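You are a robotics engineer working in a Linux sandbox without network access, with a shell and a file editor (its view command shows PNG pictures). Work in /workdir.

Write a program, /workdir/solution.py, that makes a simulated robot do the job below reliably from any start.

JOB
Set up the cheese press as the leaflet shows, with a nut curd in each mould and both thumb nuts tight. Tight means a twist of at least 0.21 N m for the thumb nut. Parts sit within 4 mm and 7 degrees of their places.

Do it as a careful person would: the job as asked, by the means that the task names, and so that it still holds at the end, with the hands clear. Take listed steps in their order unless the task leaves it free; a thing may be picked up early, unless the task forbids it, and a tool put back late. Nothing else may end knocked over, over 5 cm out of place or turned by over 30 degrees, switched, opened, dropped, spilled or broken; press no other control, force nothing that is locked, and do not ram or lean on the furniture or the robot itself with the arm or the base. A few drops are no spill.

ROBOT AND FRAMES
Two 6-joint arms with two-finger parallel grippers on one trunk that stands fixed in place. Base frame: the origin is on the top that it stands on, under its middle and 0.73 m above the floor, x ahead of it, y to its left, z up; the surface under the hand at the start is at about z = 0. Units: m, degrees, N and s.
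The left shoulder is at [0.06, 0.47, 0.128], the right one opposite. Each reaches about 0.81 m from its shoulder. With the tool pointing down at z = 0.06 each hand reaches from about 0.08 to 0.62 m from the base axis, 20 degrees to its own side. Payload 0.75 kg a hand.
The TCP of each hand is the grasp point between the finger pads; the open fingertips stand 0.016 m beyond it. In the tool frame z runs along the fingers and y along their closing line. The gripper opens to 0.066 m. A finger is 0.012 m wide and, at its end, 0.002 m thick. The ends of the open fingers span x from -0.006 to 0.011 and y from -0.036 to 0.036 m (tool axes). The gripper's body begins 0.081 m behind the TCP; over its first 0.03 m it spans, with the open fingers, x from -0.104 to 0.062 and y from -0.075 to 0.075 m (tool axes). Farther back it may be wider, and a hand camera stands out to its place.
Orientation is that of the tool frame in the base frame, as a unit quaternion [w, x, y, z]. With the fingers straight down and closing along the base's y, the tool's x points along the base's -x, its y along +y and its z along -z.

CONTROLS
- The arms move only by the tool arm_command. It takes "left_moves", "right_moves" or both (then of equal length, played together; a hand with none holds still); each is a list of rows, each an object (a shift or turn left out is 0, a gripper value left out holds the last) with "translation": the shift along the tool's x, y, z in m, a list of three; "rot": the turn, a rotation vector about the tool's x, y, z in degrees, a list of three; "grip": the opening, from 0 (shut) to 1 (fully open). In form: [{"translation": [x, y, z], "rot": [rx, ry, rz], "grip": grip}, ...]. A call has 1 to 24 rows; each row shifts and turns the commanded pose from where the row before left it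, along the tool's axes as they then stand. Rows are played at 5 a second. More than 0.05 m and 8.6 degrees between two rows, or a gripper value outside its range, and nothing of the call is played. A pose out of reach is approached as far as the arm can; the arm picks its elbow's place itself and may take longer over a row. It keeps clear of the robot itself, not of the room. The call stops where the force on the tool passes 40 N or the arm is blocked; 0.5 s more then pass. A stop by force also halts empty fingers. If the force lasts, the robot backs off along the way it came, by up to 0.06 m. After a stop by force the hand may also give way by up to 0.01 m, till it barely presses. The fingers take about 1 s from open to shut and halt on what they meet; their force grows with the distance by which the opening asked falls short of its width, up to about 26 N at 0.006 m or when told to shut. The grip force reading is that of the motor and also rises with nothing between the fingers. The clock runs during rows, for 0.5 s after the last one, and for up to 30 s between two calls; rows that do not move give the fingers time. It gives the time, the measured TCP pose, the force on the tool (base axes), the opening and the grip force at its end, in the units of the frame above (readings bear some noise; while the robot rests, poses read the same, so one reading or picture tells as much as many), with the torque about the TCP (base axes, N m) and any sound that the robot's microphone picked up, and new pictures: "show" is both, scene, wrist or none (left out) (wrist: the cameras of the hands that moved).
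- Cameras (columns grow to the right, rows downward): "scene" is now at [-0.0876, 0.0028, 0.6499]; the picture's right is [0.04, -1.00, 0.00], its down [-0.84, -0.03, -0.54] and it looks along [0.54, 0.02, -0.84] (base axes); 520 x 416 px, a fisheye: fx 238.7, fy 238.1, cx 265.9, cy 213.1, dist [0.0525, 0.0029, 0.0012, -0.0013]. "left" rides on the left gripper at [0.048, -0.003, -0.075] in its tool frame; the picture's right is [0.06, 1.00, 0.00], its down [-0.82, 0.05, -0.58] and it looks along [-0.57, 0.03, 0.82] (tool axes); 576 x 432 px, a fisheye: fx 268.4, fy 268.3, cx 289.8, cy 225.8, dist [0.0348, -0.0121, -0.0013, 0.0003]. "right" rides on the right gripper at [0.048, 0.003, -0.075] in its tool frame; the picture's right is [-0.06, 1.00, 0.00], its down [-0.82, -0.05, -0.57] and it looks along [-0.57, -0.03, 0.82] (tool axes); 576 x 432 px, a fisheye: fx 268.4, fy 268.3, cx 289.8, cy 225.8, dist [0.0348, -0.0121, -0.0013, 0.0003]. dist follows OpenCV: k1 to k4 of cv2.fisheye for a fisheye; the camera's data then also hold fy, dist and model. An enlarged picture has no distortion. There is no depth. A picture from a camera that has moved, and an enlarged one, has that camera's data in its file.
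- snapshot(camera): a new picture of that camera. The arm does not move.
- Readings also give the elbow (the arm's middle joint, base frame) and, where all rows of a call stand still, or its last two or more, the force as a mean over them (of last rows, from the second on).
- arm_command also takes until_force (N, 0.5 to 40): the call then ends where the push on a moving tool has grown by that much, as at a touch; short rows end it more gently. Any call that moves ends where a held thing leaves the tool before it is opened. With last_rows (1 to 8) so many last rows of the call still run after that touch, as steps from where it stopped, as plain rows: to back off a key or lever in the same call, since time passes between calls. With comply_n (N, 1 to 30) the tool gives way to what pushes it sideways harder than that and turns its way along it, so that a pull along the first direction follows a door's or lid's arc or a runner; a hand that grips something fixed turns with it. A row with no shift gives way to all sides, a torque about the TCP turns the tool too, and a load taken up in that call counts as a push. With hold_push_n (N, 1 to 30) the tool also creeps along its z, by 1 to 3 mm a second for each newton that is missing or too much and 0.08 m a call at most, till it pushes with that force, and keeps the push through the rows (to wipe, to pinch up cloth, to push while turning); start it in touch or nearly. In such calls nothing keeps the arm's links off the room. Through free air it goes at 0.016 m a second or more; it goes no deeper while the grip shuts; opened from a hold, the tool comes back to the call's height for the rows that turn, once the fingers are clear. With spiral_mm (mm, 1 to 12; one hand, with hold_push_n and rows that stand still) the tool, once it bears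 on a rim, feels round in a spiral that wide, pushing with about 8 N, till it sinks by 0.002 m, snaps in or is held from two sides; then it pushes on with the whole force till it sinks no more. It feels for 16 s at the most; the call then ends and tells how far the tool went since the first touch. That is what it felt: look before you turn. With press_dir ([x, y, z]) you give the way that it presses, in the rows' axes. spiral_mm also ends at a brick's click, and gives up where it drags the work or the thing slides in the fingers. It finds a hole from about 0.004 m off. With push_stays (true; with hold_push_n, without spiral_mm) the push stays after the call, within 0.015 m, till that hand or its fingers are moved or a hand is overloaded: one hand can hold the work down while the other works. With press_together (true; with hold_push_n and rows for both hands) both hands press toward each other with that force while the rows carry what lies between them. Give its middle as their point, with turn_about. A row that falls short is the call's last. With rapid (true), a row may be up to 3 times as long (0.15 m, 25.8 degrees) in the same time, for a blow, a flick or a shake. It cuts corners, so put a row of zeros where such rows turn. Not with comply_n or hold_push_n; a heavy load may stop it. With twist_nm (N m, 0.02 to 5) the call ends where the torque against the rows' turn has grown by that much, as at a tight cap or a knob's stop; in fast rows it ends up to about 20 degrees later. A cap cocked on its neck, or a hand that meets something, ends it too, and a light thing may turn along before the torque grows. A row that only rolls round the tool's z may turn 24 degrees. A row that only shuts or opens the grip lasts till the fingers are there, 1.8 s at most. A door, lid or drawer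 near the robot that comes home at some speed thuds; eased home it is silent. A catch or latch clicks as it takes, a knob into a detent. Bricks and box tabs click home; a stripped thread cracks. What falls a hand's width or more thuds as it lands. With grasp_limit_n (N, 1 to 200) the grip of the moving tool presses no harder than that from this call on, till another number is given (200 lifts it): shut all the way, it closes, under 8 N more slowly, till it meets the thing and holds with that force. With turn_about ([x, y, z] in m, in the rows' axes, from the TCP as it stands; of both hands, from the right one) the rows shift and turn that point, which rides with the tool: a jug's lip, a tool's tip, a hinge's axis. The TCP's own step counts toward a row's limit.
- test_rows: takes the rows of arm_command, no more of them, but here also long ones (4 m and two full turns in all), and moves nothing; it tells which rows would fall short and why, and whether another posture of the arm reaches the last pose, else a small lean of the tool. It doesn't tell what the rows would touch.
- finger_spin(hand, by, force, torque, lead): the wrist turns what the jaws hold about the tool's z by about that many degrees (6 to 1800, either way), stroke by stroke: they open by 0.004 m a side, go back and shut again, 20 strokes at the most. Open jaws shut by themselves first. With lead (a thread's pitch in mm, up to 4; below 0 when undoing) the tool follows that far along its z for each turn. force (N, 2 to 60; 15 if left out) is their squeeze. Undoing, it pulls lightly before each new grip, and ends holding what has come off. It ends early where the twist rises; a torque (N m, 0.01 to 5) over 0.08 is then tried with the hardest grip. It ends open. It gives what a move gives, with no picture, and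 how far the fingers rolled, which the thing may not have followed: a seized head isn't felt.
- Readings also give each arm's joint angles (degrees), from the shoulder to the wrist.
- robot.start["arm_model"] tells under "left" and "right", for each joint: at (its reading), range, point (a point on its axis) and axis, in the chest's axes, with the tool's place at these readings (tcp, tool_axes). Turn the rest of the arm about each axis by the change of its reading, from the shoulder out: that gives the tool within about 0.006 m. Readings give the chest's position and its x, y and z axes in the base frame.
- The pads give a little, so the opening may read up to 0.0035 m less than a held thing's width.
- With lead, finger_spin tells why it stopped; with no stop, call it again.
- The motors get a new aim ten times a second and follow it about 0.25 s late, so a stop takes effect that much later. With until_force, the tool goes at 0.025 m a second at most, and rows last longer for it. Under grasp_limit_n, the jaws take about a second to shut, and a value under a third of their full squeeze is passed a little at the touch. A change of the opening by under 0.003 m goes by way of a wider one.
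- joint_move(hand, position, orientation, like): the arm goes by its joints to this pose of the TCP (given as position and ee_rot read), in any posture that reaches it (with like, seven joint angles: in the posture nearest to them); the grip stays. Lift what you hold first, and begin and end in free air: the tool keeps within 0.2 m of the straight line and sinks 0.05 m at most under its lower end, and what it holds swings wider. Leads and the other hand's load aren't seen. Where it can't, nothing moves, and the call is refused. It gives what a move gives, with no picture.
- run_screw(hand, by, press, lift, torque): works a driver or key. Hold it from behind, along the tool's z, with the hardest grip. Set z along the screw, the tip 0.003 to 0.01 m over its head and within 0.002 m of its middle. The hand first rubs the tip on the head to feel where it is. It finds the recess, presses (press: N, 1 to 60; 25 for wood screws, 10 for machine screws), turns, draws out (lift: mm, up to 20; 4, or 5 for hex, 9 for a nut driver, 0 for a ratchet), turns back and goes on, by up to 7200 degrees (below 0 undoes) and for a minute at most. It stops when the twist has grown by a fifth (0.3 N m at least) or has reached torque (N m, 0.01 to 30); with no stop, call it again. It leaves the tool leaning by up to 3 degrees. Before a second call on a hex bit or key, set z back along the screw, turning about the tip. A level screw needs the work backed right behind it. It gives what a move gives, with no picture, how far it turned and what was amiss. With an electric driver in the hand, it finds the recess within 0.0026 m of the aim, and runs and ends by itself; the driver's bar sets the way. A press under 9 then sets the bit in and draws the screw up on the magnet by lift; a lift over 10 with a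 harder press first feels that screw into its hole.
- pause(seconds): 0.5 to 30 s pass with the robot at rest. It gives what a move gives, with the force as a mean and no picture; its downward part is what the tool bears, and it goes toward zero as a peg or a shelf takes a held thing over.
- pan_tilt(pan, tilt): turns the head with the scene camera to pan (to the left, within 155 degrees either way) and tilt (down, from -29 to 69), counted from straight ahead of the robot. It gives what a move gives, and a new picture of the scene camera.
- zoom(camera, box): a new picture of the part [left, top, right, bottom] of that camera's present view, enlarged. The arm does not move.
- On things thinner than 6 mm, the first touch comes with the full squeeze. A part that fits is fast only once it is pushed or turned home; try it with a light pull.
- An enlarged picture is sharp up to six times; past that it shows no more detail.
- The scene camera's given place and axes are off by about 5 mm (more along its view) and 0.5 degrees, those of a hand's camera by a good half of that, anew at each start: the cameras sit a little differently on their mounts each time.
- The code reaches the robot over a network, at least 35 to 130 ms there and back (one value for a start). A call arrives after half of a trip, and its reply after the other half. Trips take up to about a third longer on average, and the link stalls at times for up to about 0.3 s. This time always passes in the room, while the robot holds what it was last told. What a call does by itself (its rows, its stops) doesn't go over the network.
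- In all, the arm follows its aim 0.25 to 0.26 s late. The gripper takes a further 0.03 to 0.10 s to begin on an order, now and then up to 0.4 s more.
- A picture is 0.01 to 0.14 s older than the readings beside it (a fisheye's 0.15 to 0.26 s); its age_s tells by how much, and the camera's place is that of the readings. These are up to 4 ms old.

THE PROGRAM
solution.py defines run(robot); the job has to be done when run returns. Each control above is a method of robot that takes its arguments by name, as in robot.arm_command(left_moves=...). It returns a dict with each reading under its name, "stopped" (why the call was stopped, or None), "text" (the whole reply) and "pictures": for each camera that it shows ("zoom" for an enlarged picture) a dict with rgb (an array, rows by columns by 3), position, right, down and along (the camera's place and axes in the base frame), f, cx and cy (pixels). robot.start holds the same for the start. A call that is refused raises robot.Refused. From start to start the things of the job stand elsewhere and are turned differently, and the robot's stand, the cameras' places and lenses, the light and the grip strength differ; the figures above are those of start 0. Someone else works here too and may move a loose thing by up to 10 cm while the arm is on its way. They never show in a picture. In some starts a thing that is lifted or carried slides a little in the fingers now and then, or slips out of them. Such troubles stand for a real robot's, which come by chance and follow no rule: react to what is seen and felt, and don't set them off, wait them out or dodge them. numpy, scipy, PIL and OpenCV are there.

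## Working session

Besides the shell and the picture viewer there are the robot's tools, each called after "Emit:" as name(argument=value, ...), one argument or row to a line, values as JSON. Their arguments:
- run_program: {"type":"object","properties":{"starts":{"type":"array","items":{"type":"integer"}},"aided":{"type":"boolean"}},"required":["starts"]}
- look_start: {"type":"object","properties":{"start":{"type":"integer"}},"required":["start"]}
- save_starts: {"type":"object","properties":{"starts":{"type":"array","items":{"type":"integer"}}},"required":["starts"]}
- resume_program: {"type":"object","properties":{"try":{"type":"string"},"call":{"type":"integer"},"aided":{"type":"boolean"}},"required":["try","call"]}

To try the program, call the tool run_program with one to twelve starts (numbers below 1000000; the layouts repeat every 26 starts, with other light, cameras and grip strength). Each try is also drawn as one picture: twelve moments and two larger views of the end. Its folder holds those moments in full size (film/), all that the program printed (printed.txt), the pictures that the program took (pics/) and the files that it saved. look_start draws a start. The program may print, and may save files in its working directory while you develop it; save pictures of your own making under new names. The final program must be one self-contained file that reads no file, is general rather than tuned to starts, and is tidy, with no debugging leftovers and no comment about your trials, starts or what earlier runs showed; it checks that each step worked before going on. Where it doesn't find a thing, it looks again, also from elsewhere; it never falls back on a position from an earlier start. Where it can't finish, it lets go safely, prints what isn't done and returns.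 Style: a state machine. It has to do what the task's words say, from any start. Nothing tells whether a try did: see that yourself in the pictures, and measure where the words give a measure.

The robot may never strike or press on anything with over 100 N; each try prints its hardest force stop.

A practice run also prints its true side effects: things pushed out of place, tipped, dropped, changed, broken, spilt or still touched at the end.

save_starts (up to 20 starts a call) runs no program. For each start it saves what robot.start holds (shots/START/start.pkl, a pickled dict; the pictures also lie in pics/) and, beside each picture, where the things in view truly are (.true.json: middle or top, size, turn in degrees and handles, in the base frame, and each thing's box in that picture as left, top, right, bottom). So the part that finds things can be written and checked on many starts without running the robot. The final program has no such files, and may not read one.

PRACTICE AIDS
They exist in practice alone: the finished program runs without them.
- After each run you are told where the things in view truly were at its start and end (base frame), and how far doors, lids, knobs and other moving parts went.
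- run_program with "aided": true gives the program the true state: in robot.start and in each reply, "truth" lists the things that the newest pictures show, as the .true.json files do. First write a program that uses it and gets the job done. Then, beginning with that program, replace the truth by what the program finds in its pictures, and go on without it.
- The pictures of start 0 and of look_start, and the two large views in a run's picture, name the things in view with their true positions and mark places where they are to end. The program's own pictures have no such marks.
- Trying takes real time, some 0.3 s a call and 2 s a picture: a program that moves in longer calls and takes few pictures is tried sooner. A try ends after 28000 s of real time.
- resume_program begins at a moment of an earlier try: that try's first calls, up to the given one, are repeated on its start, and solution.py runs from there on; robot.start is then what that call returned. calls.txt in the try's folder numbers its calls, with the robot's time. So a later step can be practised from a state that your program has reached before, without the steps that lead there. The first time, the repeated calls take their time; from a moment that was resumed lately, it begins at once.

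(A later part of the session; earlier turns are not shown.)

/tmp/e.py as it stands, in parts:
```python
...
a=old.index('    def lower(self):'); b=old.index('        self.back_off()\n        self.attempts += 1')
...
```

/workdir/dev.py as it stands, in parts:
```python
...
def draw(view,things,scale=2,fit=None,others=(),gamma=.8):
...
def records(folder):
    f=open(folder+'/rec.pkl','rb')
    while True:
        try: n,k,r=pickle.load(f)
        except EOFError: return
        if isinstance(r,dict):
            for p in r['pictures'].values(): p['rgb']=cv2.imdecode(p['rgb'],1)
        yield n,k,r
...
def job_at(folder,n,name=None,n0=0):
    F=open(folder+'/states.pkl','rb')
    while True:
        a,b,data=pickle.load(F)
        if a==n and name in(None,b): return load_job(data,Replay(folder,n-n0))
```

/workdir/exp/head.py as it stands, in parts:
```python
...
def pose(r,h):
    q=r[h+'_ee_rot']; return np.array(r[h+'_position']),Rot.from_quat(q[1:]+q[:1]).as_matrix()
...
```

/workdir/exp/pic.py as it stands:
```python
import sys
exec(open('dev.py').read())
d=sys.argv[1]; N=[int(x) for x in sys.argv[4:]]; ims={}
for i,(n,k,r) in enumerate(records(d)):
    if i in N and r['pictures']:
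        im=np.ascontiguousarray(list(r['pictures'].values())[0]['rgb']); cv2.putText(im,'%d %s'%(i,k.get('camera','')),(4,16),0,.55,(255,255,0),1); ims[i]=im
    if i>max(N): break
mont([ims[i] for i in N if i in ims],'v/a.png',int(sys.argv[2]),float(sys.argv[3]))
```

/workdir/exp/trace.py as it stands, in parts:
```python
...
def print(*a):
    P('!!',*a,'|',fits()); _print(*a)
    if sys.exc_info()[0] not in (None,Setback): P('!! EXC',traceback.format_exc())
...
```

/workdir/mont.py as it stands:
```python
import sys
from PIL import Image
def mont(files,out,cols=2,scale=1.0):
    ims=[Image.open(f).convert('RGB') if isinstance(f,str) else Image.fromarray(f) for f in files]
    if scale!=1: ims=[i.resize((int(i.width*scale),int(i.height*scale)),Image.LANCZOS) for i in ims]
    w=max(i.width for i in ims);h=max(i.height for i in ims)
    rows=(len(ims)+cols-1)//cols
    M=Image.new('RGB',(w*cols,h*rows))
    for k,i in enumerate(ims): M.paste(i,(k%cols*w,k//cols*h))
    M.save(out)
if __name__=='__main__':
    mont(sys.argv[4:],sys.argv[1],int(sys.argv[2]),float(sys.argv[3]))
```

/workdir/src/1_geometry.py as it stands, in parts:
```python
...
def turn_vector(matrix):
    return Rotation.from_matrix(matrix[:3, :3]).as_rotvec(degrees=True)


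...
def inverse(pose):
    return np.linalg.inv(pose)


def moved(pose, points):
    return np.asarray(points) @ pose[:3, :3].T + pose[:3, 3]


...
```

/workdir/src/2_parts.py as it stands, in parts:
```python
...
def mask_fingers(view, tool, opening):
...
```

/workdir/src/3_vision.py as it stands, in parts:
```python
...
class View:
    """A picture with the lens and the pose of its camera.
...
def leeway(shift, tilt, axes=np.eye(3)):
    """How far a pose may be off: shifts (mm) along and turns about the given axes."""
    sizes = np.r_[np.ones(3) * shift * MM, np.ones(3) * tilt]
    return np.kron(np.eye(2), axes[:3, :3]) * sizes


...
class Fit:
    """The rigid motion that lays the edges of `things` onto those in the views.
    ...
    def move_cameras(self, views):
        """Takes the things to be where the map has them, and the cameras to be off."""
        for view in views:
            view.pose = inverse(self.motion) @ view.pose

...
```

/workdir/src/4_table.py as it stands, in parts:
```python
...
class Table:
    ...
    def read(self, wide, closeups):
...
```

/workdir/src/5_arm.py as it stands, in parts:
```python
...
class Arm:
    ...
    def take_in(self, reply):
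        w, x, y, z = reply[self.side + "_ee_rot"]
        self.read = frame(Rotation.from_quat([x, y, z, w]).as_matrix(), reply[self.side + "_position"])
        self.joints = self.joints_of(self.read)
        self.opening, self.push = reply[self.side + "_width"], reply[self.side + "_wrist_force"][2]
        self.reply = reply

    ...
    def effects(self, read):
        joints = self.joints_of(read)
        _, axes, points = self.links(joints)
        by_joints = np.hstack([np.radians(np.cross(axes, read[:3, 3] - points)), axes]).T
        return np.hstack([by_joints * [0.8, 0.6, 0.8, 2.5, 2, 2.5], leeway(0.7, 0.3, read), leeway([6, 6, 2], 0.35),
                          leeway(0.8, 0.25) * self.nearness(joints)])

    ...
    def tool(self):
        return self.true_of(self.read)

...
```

View /workdir/runs/049_start226/film.png

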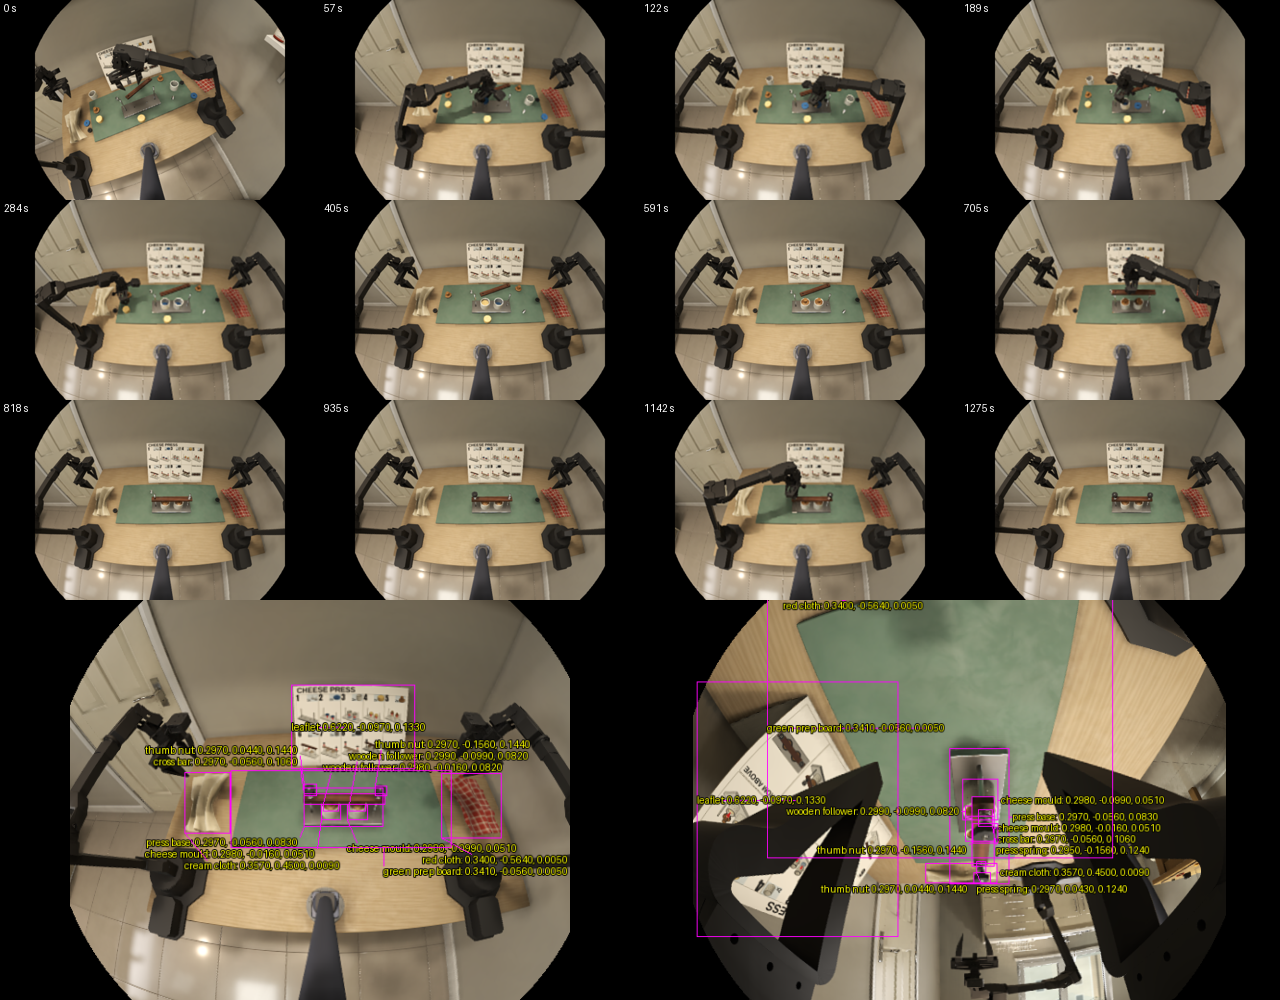

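```bash
cd /workdir && n=$(grep -n "press is no longer" runs/049_start228/log.txt | head -1 | cut -d: -f1); sed -n "$((n-24)),$((n))p" runs/049_start228/log.txt | cut -c1-260; echo; n=$(grep -n "^\[412 " runs/049_start231/log.txt | head -1 | cut -d: -f1); sed -n "$((n-32)),$((n+40))p" runs/049_start231/log.txt | cut -c1-170; grep "NOT SEEN" runs/049_start2{23,33}/log.txt | cut -c1-260
```

```text
[503 700s] release
[504 701s] leave
[505 703s] survey
   seat {('spring', -1)} OK base:0.78/304[0.,0.,-0.] spring:71/65 c88 bar:92/381 c94 follower:71/26 c75 follower:79/64 c72 curd:00/0 c50 curd:00/0 c50 mould:78/118 c96 mould:80/132 c99 disc:00/0 c50 disc:00/0 c50 [('m-1', -42.3, 0.8, 16.0), ('d1', 41.2, -0.1, 
   map 3 of 3 []
== spring ('spring', 1) left cost 3.4 at [425.8 307.8  10. ] tilt 0 pitch 15 x 7 spot None
[516 711s] reach
   part 519 off [ -9.6  -2.3 -40.5] all:0.84/102[-0.6,-0.4,1.8] spring:0.72/49[-0.2,-0.3,-0.,] col0.96
   part 521 off [ -4.3   0.1 -20. ] all:0.79/96[0.3,0.1,0.6] spring:0.68/65[0.1,-0.1,0.,] col0.96
   part 523 off [-1.9  0.3 -5.7] all:0.82/97[0.3,-0.,,0.6] spring:0.71/74[0.,-0.2,0.,] col0.96
   part 525 off [-0.1  0.2  0.7] all:0.78/97[0.2,0.2,-0.,] spring:0.65/77[0.1,0.1,-0.,] col0.96
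[525 728s] grasp
[526 729s] lift
   held 528 w 16.7 [ 7.1  0.5 27.6] [-13.9   0.4] all:0.96/39[0.,-0.,0.] spring:0.70/50[0.5,0.3,0.,]
[528 731s] carry
[529 736s] align
   meas 530 rel [ 1.6 -2.9 72.3] tilt [-0.   1.6] miss 3.3 held [ 6.9  1.  27.6] all:0.77/281[-1.2,0.3,-9.1] spring:0.67/52[0.3,0.4,0.1] press:0.75/318[0.2,-0.8,-2.,]
      align rel [-0.8  1.1 64.3] tilt [ 0.1 -0.4] F [-3.8, 6.0, -2.7]
      align rel [-0.7  0.9 62.9] tilt [-0.1  0.5] F [1.5, -1.5, 2.7]
      align rel [-1.3 -0.  58.6] tilt [0.1 0. ] F [-4.7, 7.0, -2.5]
      align rel [ 0.3  0.4 55.8] tilt [-0.1  0. ] F [-1.9, 3.2, 0.5]
      align rel [ 0.3  0.2 52. ] tilt [-0.1  0. ] F [2.2, -2.1, 6.6]
      align rel [ 0.3 -1.3 51.6] tilt [-0.1  0.7] F [1.7, -2.6, 7.9]
      align rel [ 0.2 -1.4 51.3] tilt [-0.1  0.8] F [4.6, -8.6, 14.3]
!! Setback in align: the press is no longer where it was | all:0.41/305[-0.1,-0.2,3.7] spring:0.74/54[-0.,,0.1,-0.,] press:0.33/354[0.1,0.1,0.3]

   seat set() OK base:0.83/570[0.,0.,0.] follower:60/109 c93 curd:74/27 c97 curd:00/0 c50 mould:81/227 c94 mould:75/209 c98 disc:00/0 c50 disc:00/0 c50 [('m-1', -41.3, 0.
   map 6 of 6 [('follower', 530, 210, 18, 0)]
== follower ('follower', 1) left cost 4.1 at [529.6 210.4  -0.1] tilt 0 pitch 15 x -3 spot None
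[377 506s] reach
   part 380 off [ 11.1  -0.1 -45.6] all:0.76/162[1.,0.2,1.3] follower:0.76/91[0.2,0.,0.1] follower:0.78/91[0.2,0.,0.7] col0.72
   part 382 off [  5.1   0.7 -25.1] all:0.74/167[0.4,-0.2,0.2] follower:0.75/101[0.,0.,0.] follower:0.79/101[-0.,,0.,,0.3] col0.69
   part 384 off [ 1.2  1.  -6.3] all:0.74/162[0.3,-0.2,0.5] follower:0.79/104[-0.,,0.,,0.1] follower:0.80/104[-0.,,0.1,0.5] col0.59
   part 386 off [-0.2  0.7 -0.7] all:0.72/161[0.,-0.1,0.4] follower:0.78/107[-0.,-0.,,0.1] follower:0.79/107[-0.,,0.,,0.3] col0.66
[386 528s] grasp
[387 530s] lift
   held 389 w 22.5 [-2.5 -0.  34. ] [14.1 -0.2] all:0.77/66[0.5,0.2,0.1] follower:0.80/76[-0.2,-0.,-0.2]
[389 531s] carry
[391 542s] align
   meas 392 rel [ 2.6 -3.1 36. ] tilt [-0.6 -0.3] miss 4.0 held [-2.5 -0.  34. ] all:0.75/449[-0.5,-0.4,-1.2] follower:0.68/75[0.1,0.1,-0.,] press:0.69/388[-0.,-0.2,-0.5]
      align rel [ 0.2 -1.9 32.5] tilt [0.2 0.3] F [2.2, -3.0, 3.5]
      align rel [ 0.5 -1.3 28.9] tilt [0.  0.3] F [2.9, -5.1, 2.7]
      align rel [ 0.   0.4 26.3] tilt [ 0.1 -0.1] F [-0.5, 0.3, 1.7]
      align rel [-0.4  0.3 25.4] tilt [-0.1  0.1] F [0.5, -1.2, 2.8]
      align rel [-0.2  1.2 19.7] tilt [-0.1 -0.3] F [1.4, -4.6, 2.3]
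      align rel [-0.8  0.9 18.3] tilt [ 0.1 -0.1] F [0.9, -3.9, 3.5]
      align rel [-0.3  1.1 13.5] tilt [-0.1 -0.3] F [2.4, -4.3, 2.3]
   meas 400 rel [-1.7  0.9 16.5] tilt [0.9 0.5] miss 1.9 held [-1.  -1.2 30.8] all:0.75/454[0.4,0.1,0.1] follower:0.58/80[0.1,-0.,-0.1] follower:0.74/80[0.7,-0.5,3.4] pre
   meas 402 rel [ 1.6  1.4 25.7] tilt [-0.8 -0.4] miss 2.2 held [-2.6 -0.2 34. ] all:0.76/442[-0.3,0.,-1.5] follower:0.54/84[-0.2,0.4,-0.2] follower:0.69/76[-0.7,0.6,-3.4
      align rel [-0.4 -0.7 23.2] tilt [0.4 0.3] F [-3.4, 5.4, -0.3]
      align rel [-0.2 -0.5 20.5] tilt [0.1 0.1] F [-1.8, 3.5, 0.3]
      align rel [ 0.1 -0.3 17.4] tilt [ 0. -0.] F [1.9, -2.0, 2.7]
      align rel [ 0.3 -0.3 13.2] tilt [ 0. -0.] F [1.8, -3.6, 2.4]
   meas 407 rel [-1.7 -0.7 16. ] tilt [1.8 0.1] miss 1.8 held [-0.1 -1.1 30.4] all:0.75/462[0.2,0.,0.7] follower:0.54/80[0.,-0.,0.] follower:0.67/84[0.6,-0.9,4.1] press:0
   meas 409 rel [ 2.5 -1.7 24.6] tilt [-1.5 -0. ] miss 3.0 held [-2.4 -0.1 33.7] all:0.76/443[-0.1,-0.2,-0.,] follower:0.55/85[0.3,-0.,,0.,] follower:0.72/76[-0.6,1.1,-3.
      align rel [ 0.4  0.2 18. ] tilt [-0.3  0.2] F [1.8, -4.2, 3.7]
      align rel [-0.2  1.  14.9] tilt [-0.2 -0.1] F [1.6, -3.4, 2.5]
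   meas 412 rel [-1.7  0.5 17.6] tilt [1.1 0.1] miss 1.8 held [-1.  -1.  31.3] all:0.77/443[0.1,0.3,0.1] follower:0.63/79[0.2,-0.1,0.3] follower:0.72/84[0.7,-0.4,2.7] pre
[412 567s] lower
      lower rel [-1.9  0.5 15.9] tilt [1.1 0.1] F [1.9, -3.1, 2.7]
      lower rel [-1.4  0.8 12.6] tilt [1. 0.] F [1.6, -3.5, 2.5]
      lower rel [-1.8  0.5 12.3] tilt [1.1 0.1] F [2.5, -3.5, 2.7]
      lower rel [-1.4  0.5  8.4] tilt [0.9 0.1] F [2.4, -5.7, 2.6]
      lower rel [-1.6  0.6  7.8] tilt [1.1 0.1] F [1.8, -3.1, 2.6]
      lower rel [-1.9  0.4  5.1] tilt [1.1 0.1] F [2.0, -2.8, 3.7]
      lower rel [-2.8  0.4  3.9] tilt [1.4 0. ] F [3.1, -4.2, 5.3]
      lower rel [-3.2  0.3  3.9] tilt [1.5 0.1] F [3.5, -5.9, 9.1]
      lower rel [-3.7  0.1  3.7] tilt [1.6 0.1] F [4.5, -7.6, 12.4]
      lower STIR rel [1.7] tilt
      lower rel [-2.5  0.5  3.6] tilt [1.5 0.1] F [-3.9, 8.2, 1.4]
      lower rel [-2.5  0.5  3.6] tilt [1.5 0. ] F [1.2, -1.2, 6.8]
      lower rel [-2.6  0.5  3.5] tilt [1.5 0. ] F [-0.9, 2.6, 7.5]
      lower STIR rel [2.4] tilt
      lower rel [-2.9  0.1  3.4] tilt [1.7 0.2] F [0.2, 1.3, 8.3]
      lower rel [-2.9  0.1  3.4] tilt [1.7 0.2] F [2.7, -1.8, 10.2]
      lower STIR rel [3.1] tilt
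      lower rel [-4.4  0.3  3.3] tilt [2.1 0.5] F [-1.2, 4.2, 5.1]
      lower rel [-4.3  0.5  3.3] tilt [2.1 0.3] F [-0.6, 1.6, 6.8]
      lower STIR rel [3.8] tilt
      lower rel [-3.1  1.1  3. ] tilt [1.6 0.3] F [3.5, -5.0, 10.7]
      lower rel [-3.5  1.   3.2] tilt [1.8 0.3] F [3.7, -5.7, 13.1]
      lower rel [-4.   0.8  3.2] tilt [2.2 0.3] F [3.1, -7.2, 14.9]
   end 437 rel [-0.4  1.6 28.2] tilt [0.2 0.1] held [-1.1 -0.9 25.7] all:0.75/428[0.2,0.1,0.3] follower:0.57/76[0.,0.,-0.] follower:0.70/65[-0.5,-1.1,5.3]
[437 603s] align
   meas 438 rel [-1.2  2.1 21.1] tilt [ 8.2 -0.7] miss 2.4 held [-2.  -0.6 32.7] all:0.78/415[-0.2,-0.7,-0.2] follower:0.55/65[-0.1,0.5,0.,] follower:0.78/83[-0.5,0.2,-7.
      align rel [ 2.5  0.  13.8] tilt [-0.2 -0.2] F [-5.1, 12.7, -2.2]
   meas 440 rel [ 3.1  0.5 14.6] tilt [ 0.2 -0.3] miss 3.1 held [-1.9 -0.4 32.6] all:0.71/466[-0.1,-0.1,-0.2] follower:0.70/87[-0.2,0.2,0.2] press:0.66/401[-0.1,-0.2,-0.7
   meas 442 rel [-1.1 -1.5 27.2] tilt [ 0.2 -0.1] miss 1.9 held [-1.8 -0.3 32.6] all:0.77/444[-0.3,-0.2,-0.2] follower:0.69/87[-0.1,0.,,0.,] press:0.70/385[-0.1,-0.2,-0.6
      align rel [ 0.1 -0.4 20.9] tilt [-0.3  0. ] F [0.1, 0.7, -0.2]
      align rel [-0.2  0.7 13.3] tilt [-0.2 -0.2] F [-1.9, 3.0, -0.6]
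   meas 445 rel [-0.9  0.8 13.1] tilt [-0.4 -0.1] miss 1.2 held [-2.  -0.4 32.6] all:0.76/456[0.2,0.5,-0.1] follower:0.63/86[0.1,0.,-0.1] follower:0.71/85[0.9,-0.9,2.5] p
[445 612s] lower
      lower rel [-0.3  1.2 13. ] tilt [-0.5 -0.2] F [1.2, -3.7, 2.2]
      lower rel [-1.1  0.9 11.8] tilt [-0.4 -0.1] F [-0.8, 1.6, 1.2]
      lower rel [-1.3  0.8 11.6] tilt [-0.3  0. ] F [1.1, -3.1, 2.3]
      lower rel [-0.9  0.9  7.6] tilt [-0.4 -0.1] F [2.1, -2.6, 2.5]
      lower rel [-1.1  0.8  5.9] tilt [-0.4 -0.1] F [3.1, -4.8, 2.2]
      lower rel [-1.1  1.   2.5] tilt [-0.3  0. ] F [3.4, -7.4, 6.0]
      lower rel [-1.7  0.6  2. ] tilt [-0.2  0.1] F [4.1, -8.7, 7.6]
runs/049_start223/log.txt:   seat {('bar', 0)} NOT SEEN {('bar', 0)} base:0.75/454[0.,-0.,0.] bar:26/355 c88 [('m-1', -41.8, 0.2, 16.0), ('d1', 41.3, 0.2, 16.0), ('d-1', -42.1, 0.8, 16.0)]
runs/049_start223/log.txt:   seat {('bar', 0)} NOT SEEN {('bar', 0)} base:0.71/539[0.,-0.1,0.,] bar:26/355 c88 [('m-1', -41.8, 0.2, 16.0), ('d1', 41.3, 0.2, 16.0), ('d-1', -42.1, 0.8, 16.0)]
runs/049_start233/log.txt:   seat {('bar', 0)} NOT SEEN {('bar', 0)} base:0.83/337[0.,0.,-0.] bar:26/323 c87 [('m-1', -43.4, 0.2, 16.0), ('d1', 41.6, -0.1, 16.0), ('d-1', -41.6, 0.1, 16.0)]
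runs/049_start233/log.txt:   seat {('bar', 0)} NOT SEEN {('bar', 0)} base:0.76/405[-0.,,0.1,0.,] bar:28/323 c89 [('m-1', -43.4, 0.2, 16.0), ('d1', 41.6, -0.1, 16.0), ('d-1', -41.6, 0.1, 16.0)]
```

```bash
cd /workdir && python3 exp/pic.py runs/049_start228 2 1.2 530 538
```

```text
(no output)
```

View /workdir/v/a.png

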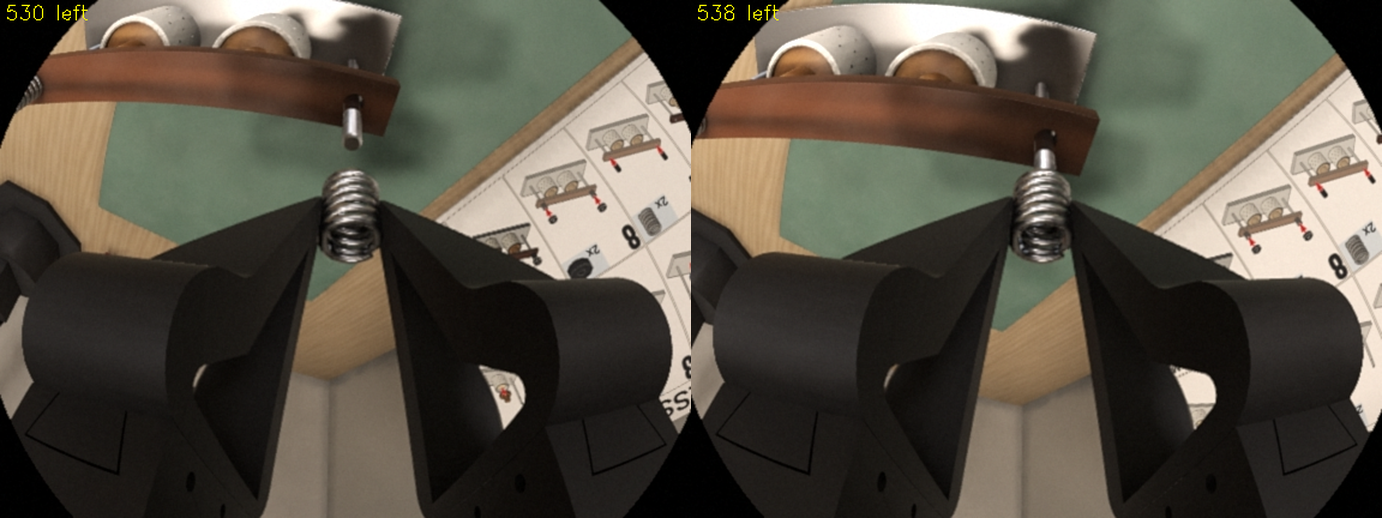

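```bash
cd /workdir; cat dev.py; cat exp/state.py; ls exp
```

```text
import pickle,glob,time,sys,os
for _f in sorted(glob.glob('/workdir/src/[1-9]_*.py')): exec(compile(open(_f).read(),_f,'exec'))
View.green=None
from mont import mont
np.set_printoptions(precision=2,suppress=True,linewidth=200)
def rpose(r,h):
    q=r[h+'_ee_rot']; return frame(Rotation.from_quat(q[1:]+q[:1]).as_matrix(),r[h+'_position'])
def draw(view,things,scale=2,fit=None,others=(),gamma=.8):
    im=cv2.resize(np.uint8(255*(np.clip(view.image,0,255)/255)**gamma),None,fx=scale,fy=scale,interpolation=cv2.INTER_CUBIC)
    if not things: return im
    p=Probes(view,things,others,np.zeros(3),leeway(.01,.001),4)
    if not len(p.pixels): return im
    f=(p.strengths*np.exp(-.5*p.offsets**2)).max(1)
    for u,g in zip(p.pixels,f):
        cv2.circle(im,tuple(np.int32(((u+.5)*scale-.5)*16)),16 if scale>1 else 10,(0,255,0) if g>.4 else (255,0,0),-1,cv2.LINE_AA,4)
    return im
def truth_things(T):
    out=[]
    bd=[t for t in T if 'board' in t['name']]
    for t in T:
        k=t['name'].split()[-1]
        if k not in SHAPES: continue
        R=turn(Z*t['yaw']); c=np.array(t['centre'])
        if t['tilt']>3 and bd:
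            b=bd[0]; l=turn(Z*b['yaw']).T@(c-b['centre']); i=np.argmax(np.abs(l[:2])-[.36,.16]); o=turn(Z*b['yaw'])[:,i]*np.sign(l[i])
            R=turn(np.cross(Z,o)*t['tilt'])
        th=Thing(k,frame(R)); th.pose[:3,3]=c-R[:,2]*th.height/2; th.t=t; out.append(th)
    return out
def records(folder):
    f=open(folder+'/rec.pkl','rb')
    while True:
        try: n,k,r=pickle.load(f)
        except EOFError: return
        if isinstance(r,dict):
            for p in r['pictures'].values(): p['rgb']=cv2.imdecode(p['rgb'],1)
        yield n,k,r
exec(open('/workdir/exp/state.py').read())
class Replay:
    class Refused(Exception): pass
    def __init__(s,folder,n=0,stop=10**9):
        s.it=records(folder); s.start=next(s.it)[2]; s.n=0; s.stop=stop
        for _ in range(n): next(s.it); s.n+=1
    def __getattr__(s,name):
        def call(**k):
            if s.n>=s.stop: raise KeyboardInterrupt
            n,kk,r=next(s.it); s.n+=1
            if n!=name: print('DIVERGED',s.n,n,name); raise KeyboardInterrupt
            return r
        return call
def job_at(folder,n,name=None,n0=0):
    F=open(folder+'/states.pkl','rb')
    while True:
        a,b,data=pickle.load(F)
        if a==n and name in(None,b): return load_job(data,Replay(folder,n-n0))
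# ---- dev: snapshots of the job's state
import types,io,pickle,sys,zlib
def _mod():
    m=sys.modules['sol']=types.ModuleType('sol')
    for n,c in list(globals().items()):
        if isinstance(c,type) and n in 'Chart Tube Block Wires Thing View Table Arm Job Plan Perch Stance Sighting Part'.split(): c.__module__='sol'; setattr(m,n,c)
def dump_job(j):
    _mod(); b=io.BytesIO(); p=pickle.Pickler(b)
    p.persistent_id=lambda o:'robot' if o is j.robot else 'img' if isinstance(o,np.ndarray) and o.size>300000 else None
    p.dump(j); return zlib.compress(b.getvalue(),1)
def load_job(data,robot):
    _mod(); u=pickle.Unpickler(io.BytesIO(zlib.decompress(data))); u.persistent_load=lambda i:robot if i=='robot' else None; return u.load()
a.py
aid.py
body.py
body2.py
bs.py
bs2.py
bs3.py
bs4.py
bs5.py
cmd.py
collect.py
defl.py
det.py
det2.py
drop.py
drop2.py
drop3.py
e1.py
e2.py
e3.py
elb.py
fing.py
g.py
gl.py
head.py
inn.py
lk.py
mk.py
mnt.py
mnt2.py
mock.py
noperch.py
nut.py
nut2.py
nuts.pkl
ov.py
pic.py
reach.py
refchart.py
reg.pkl
sc.py
seg.py
shift.py
side.py
st.py
stall.py
state.py
stop.py
sum.py
sur.pkl
t1.py
t10.py
t11.py
t12.py
t2.py
t3.py
t4.py
t5.py
t6.py
t7.py
t8.py
t9.py
tr.py
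trace.py
tw.sh
x.py
```

```bash
cd /workdir && cat > exp/x2.py <<'E'
exec(open('dev.py').read())
d='runs/049_start228'
j=job_at(d,529,'align'); a=j.arm; t=j.table
R=list(itertools.islice(records(d),540))
ims=[]
for n,m in((529,530),(537,538)):
    a.take_in(R[n][2])
    for starts,doubt in((60,3),(2000,6)):
        v=View(R[m][2]['pictures']['left'],'left',a.green); v.pose=a.tool@a.mount; mask_fingers(v,a.tool,a.opening)
        p=a.tool[:3,3]
        f=Fit([v],t.things,leeway(doubt,doubt/3),p,a.load,starts,spacing=7)
        f.move_cameras([v]); tool=v.pose@inverse(a.mount)
        print(m,'%.2f'%f.support,f.count,(moved(f.motion,p)-p)*1000,turn_vector(f.motion),'rel',(inverse(j.seat)@tool@a.held.pose)[:3,3]*1000,'sd',np.sqrt(np.diag(f.variance))*[1000,1000,1000,1,1,1], a.joints)
    ims.append(draw(v,t.things,1.3,others=a.load))
e=a.effects(a.read); print(np.sqrt(np.diag(e@a.variance@e.T))*[1000,1000,1000,1,1,1])
cv2.imwrite('v/a.png',np.hstack(ims)[...,::-1])
for i in range(528,539): print(i,R[i][0],R[i][2].get('clock'),np.array(R[i][2].get('left_position',0))*1000,[p.get('age_s') for p in R[i][2]['pictures'].values()])
E
python3 exp/x2.py
```

```text
530 0.79 285 [-1.14  0.09 -9.34] [ 1.65  0.55 -0.16] rel [ 0.92 -1.71 73.92] sd [0.19 0.17 0.26 0.08 0.06 0.06] [-60.84  47.52  21.6    6.14 100.22  -2.75]
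530 0.79 286 [-1.13  0.06 -9.41] [ 1.66  0.54 -0.15] rel [ 0.92 -1.68 73.98] sd [0.19 0.17 0.26 0.08 0.06 0.06] [-60.84  47.52  21.6    6.14 100.22  -2.75]
538 0.80 317 [ 0.04 -1.49  0.11] [ 0.11 -0.18  0.12] rel [-0.91  2.01 44.05] sd [0.17 0.17 0.2  0.08 0.06 0.06] [-60.97  44.12  32.04   6.27  93.9   -2.95]
538 0.80 319 [-0.06 -1.58  0.08] [ 0.14 -0.2   0.12] rel [-0.8   2.04 44.08] sd [0.18 0.17 0.2  0.09 0.06 0.06] [-60.97  44.12  32.04   6.27  93.9   -2.95]
[0.39 0.41 0.31 0.09 0.09 0.09]
528 snapshot None 0 [0.224]
529 arm_command 736.4 [360.3 -24.9 198.4] []
530 snapshot None 0 [0.209]
531 arm_command 737.8 [357.  -23.  190.8] []
532 arm_command 739.6 [357.2 -22.7 189.4] []
533 arm_command 740.5 [357.2 -23.9 185.1] []
534 arm_command 742.3 [358.5 -22.9 182.4] []
535 arm_command 743.4 [358.7 -23.  178.7] []
536 arm_command 745.1 [359.2 -24.2 178.3] []
537 arm_command 746.1 [359.2 -24.2 178.1] []
538 snapshot None 0 [0.209]
```

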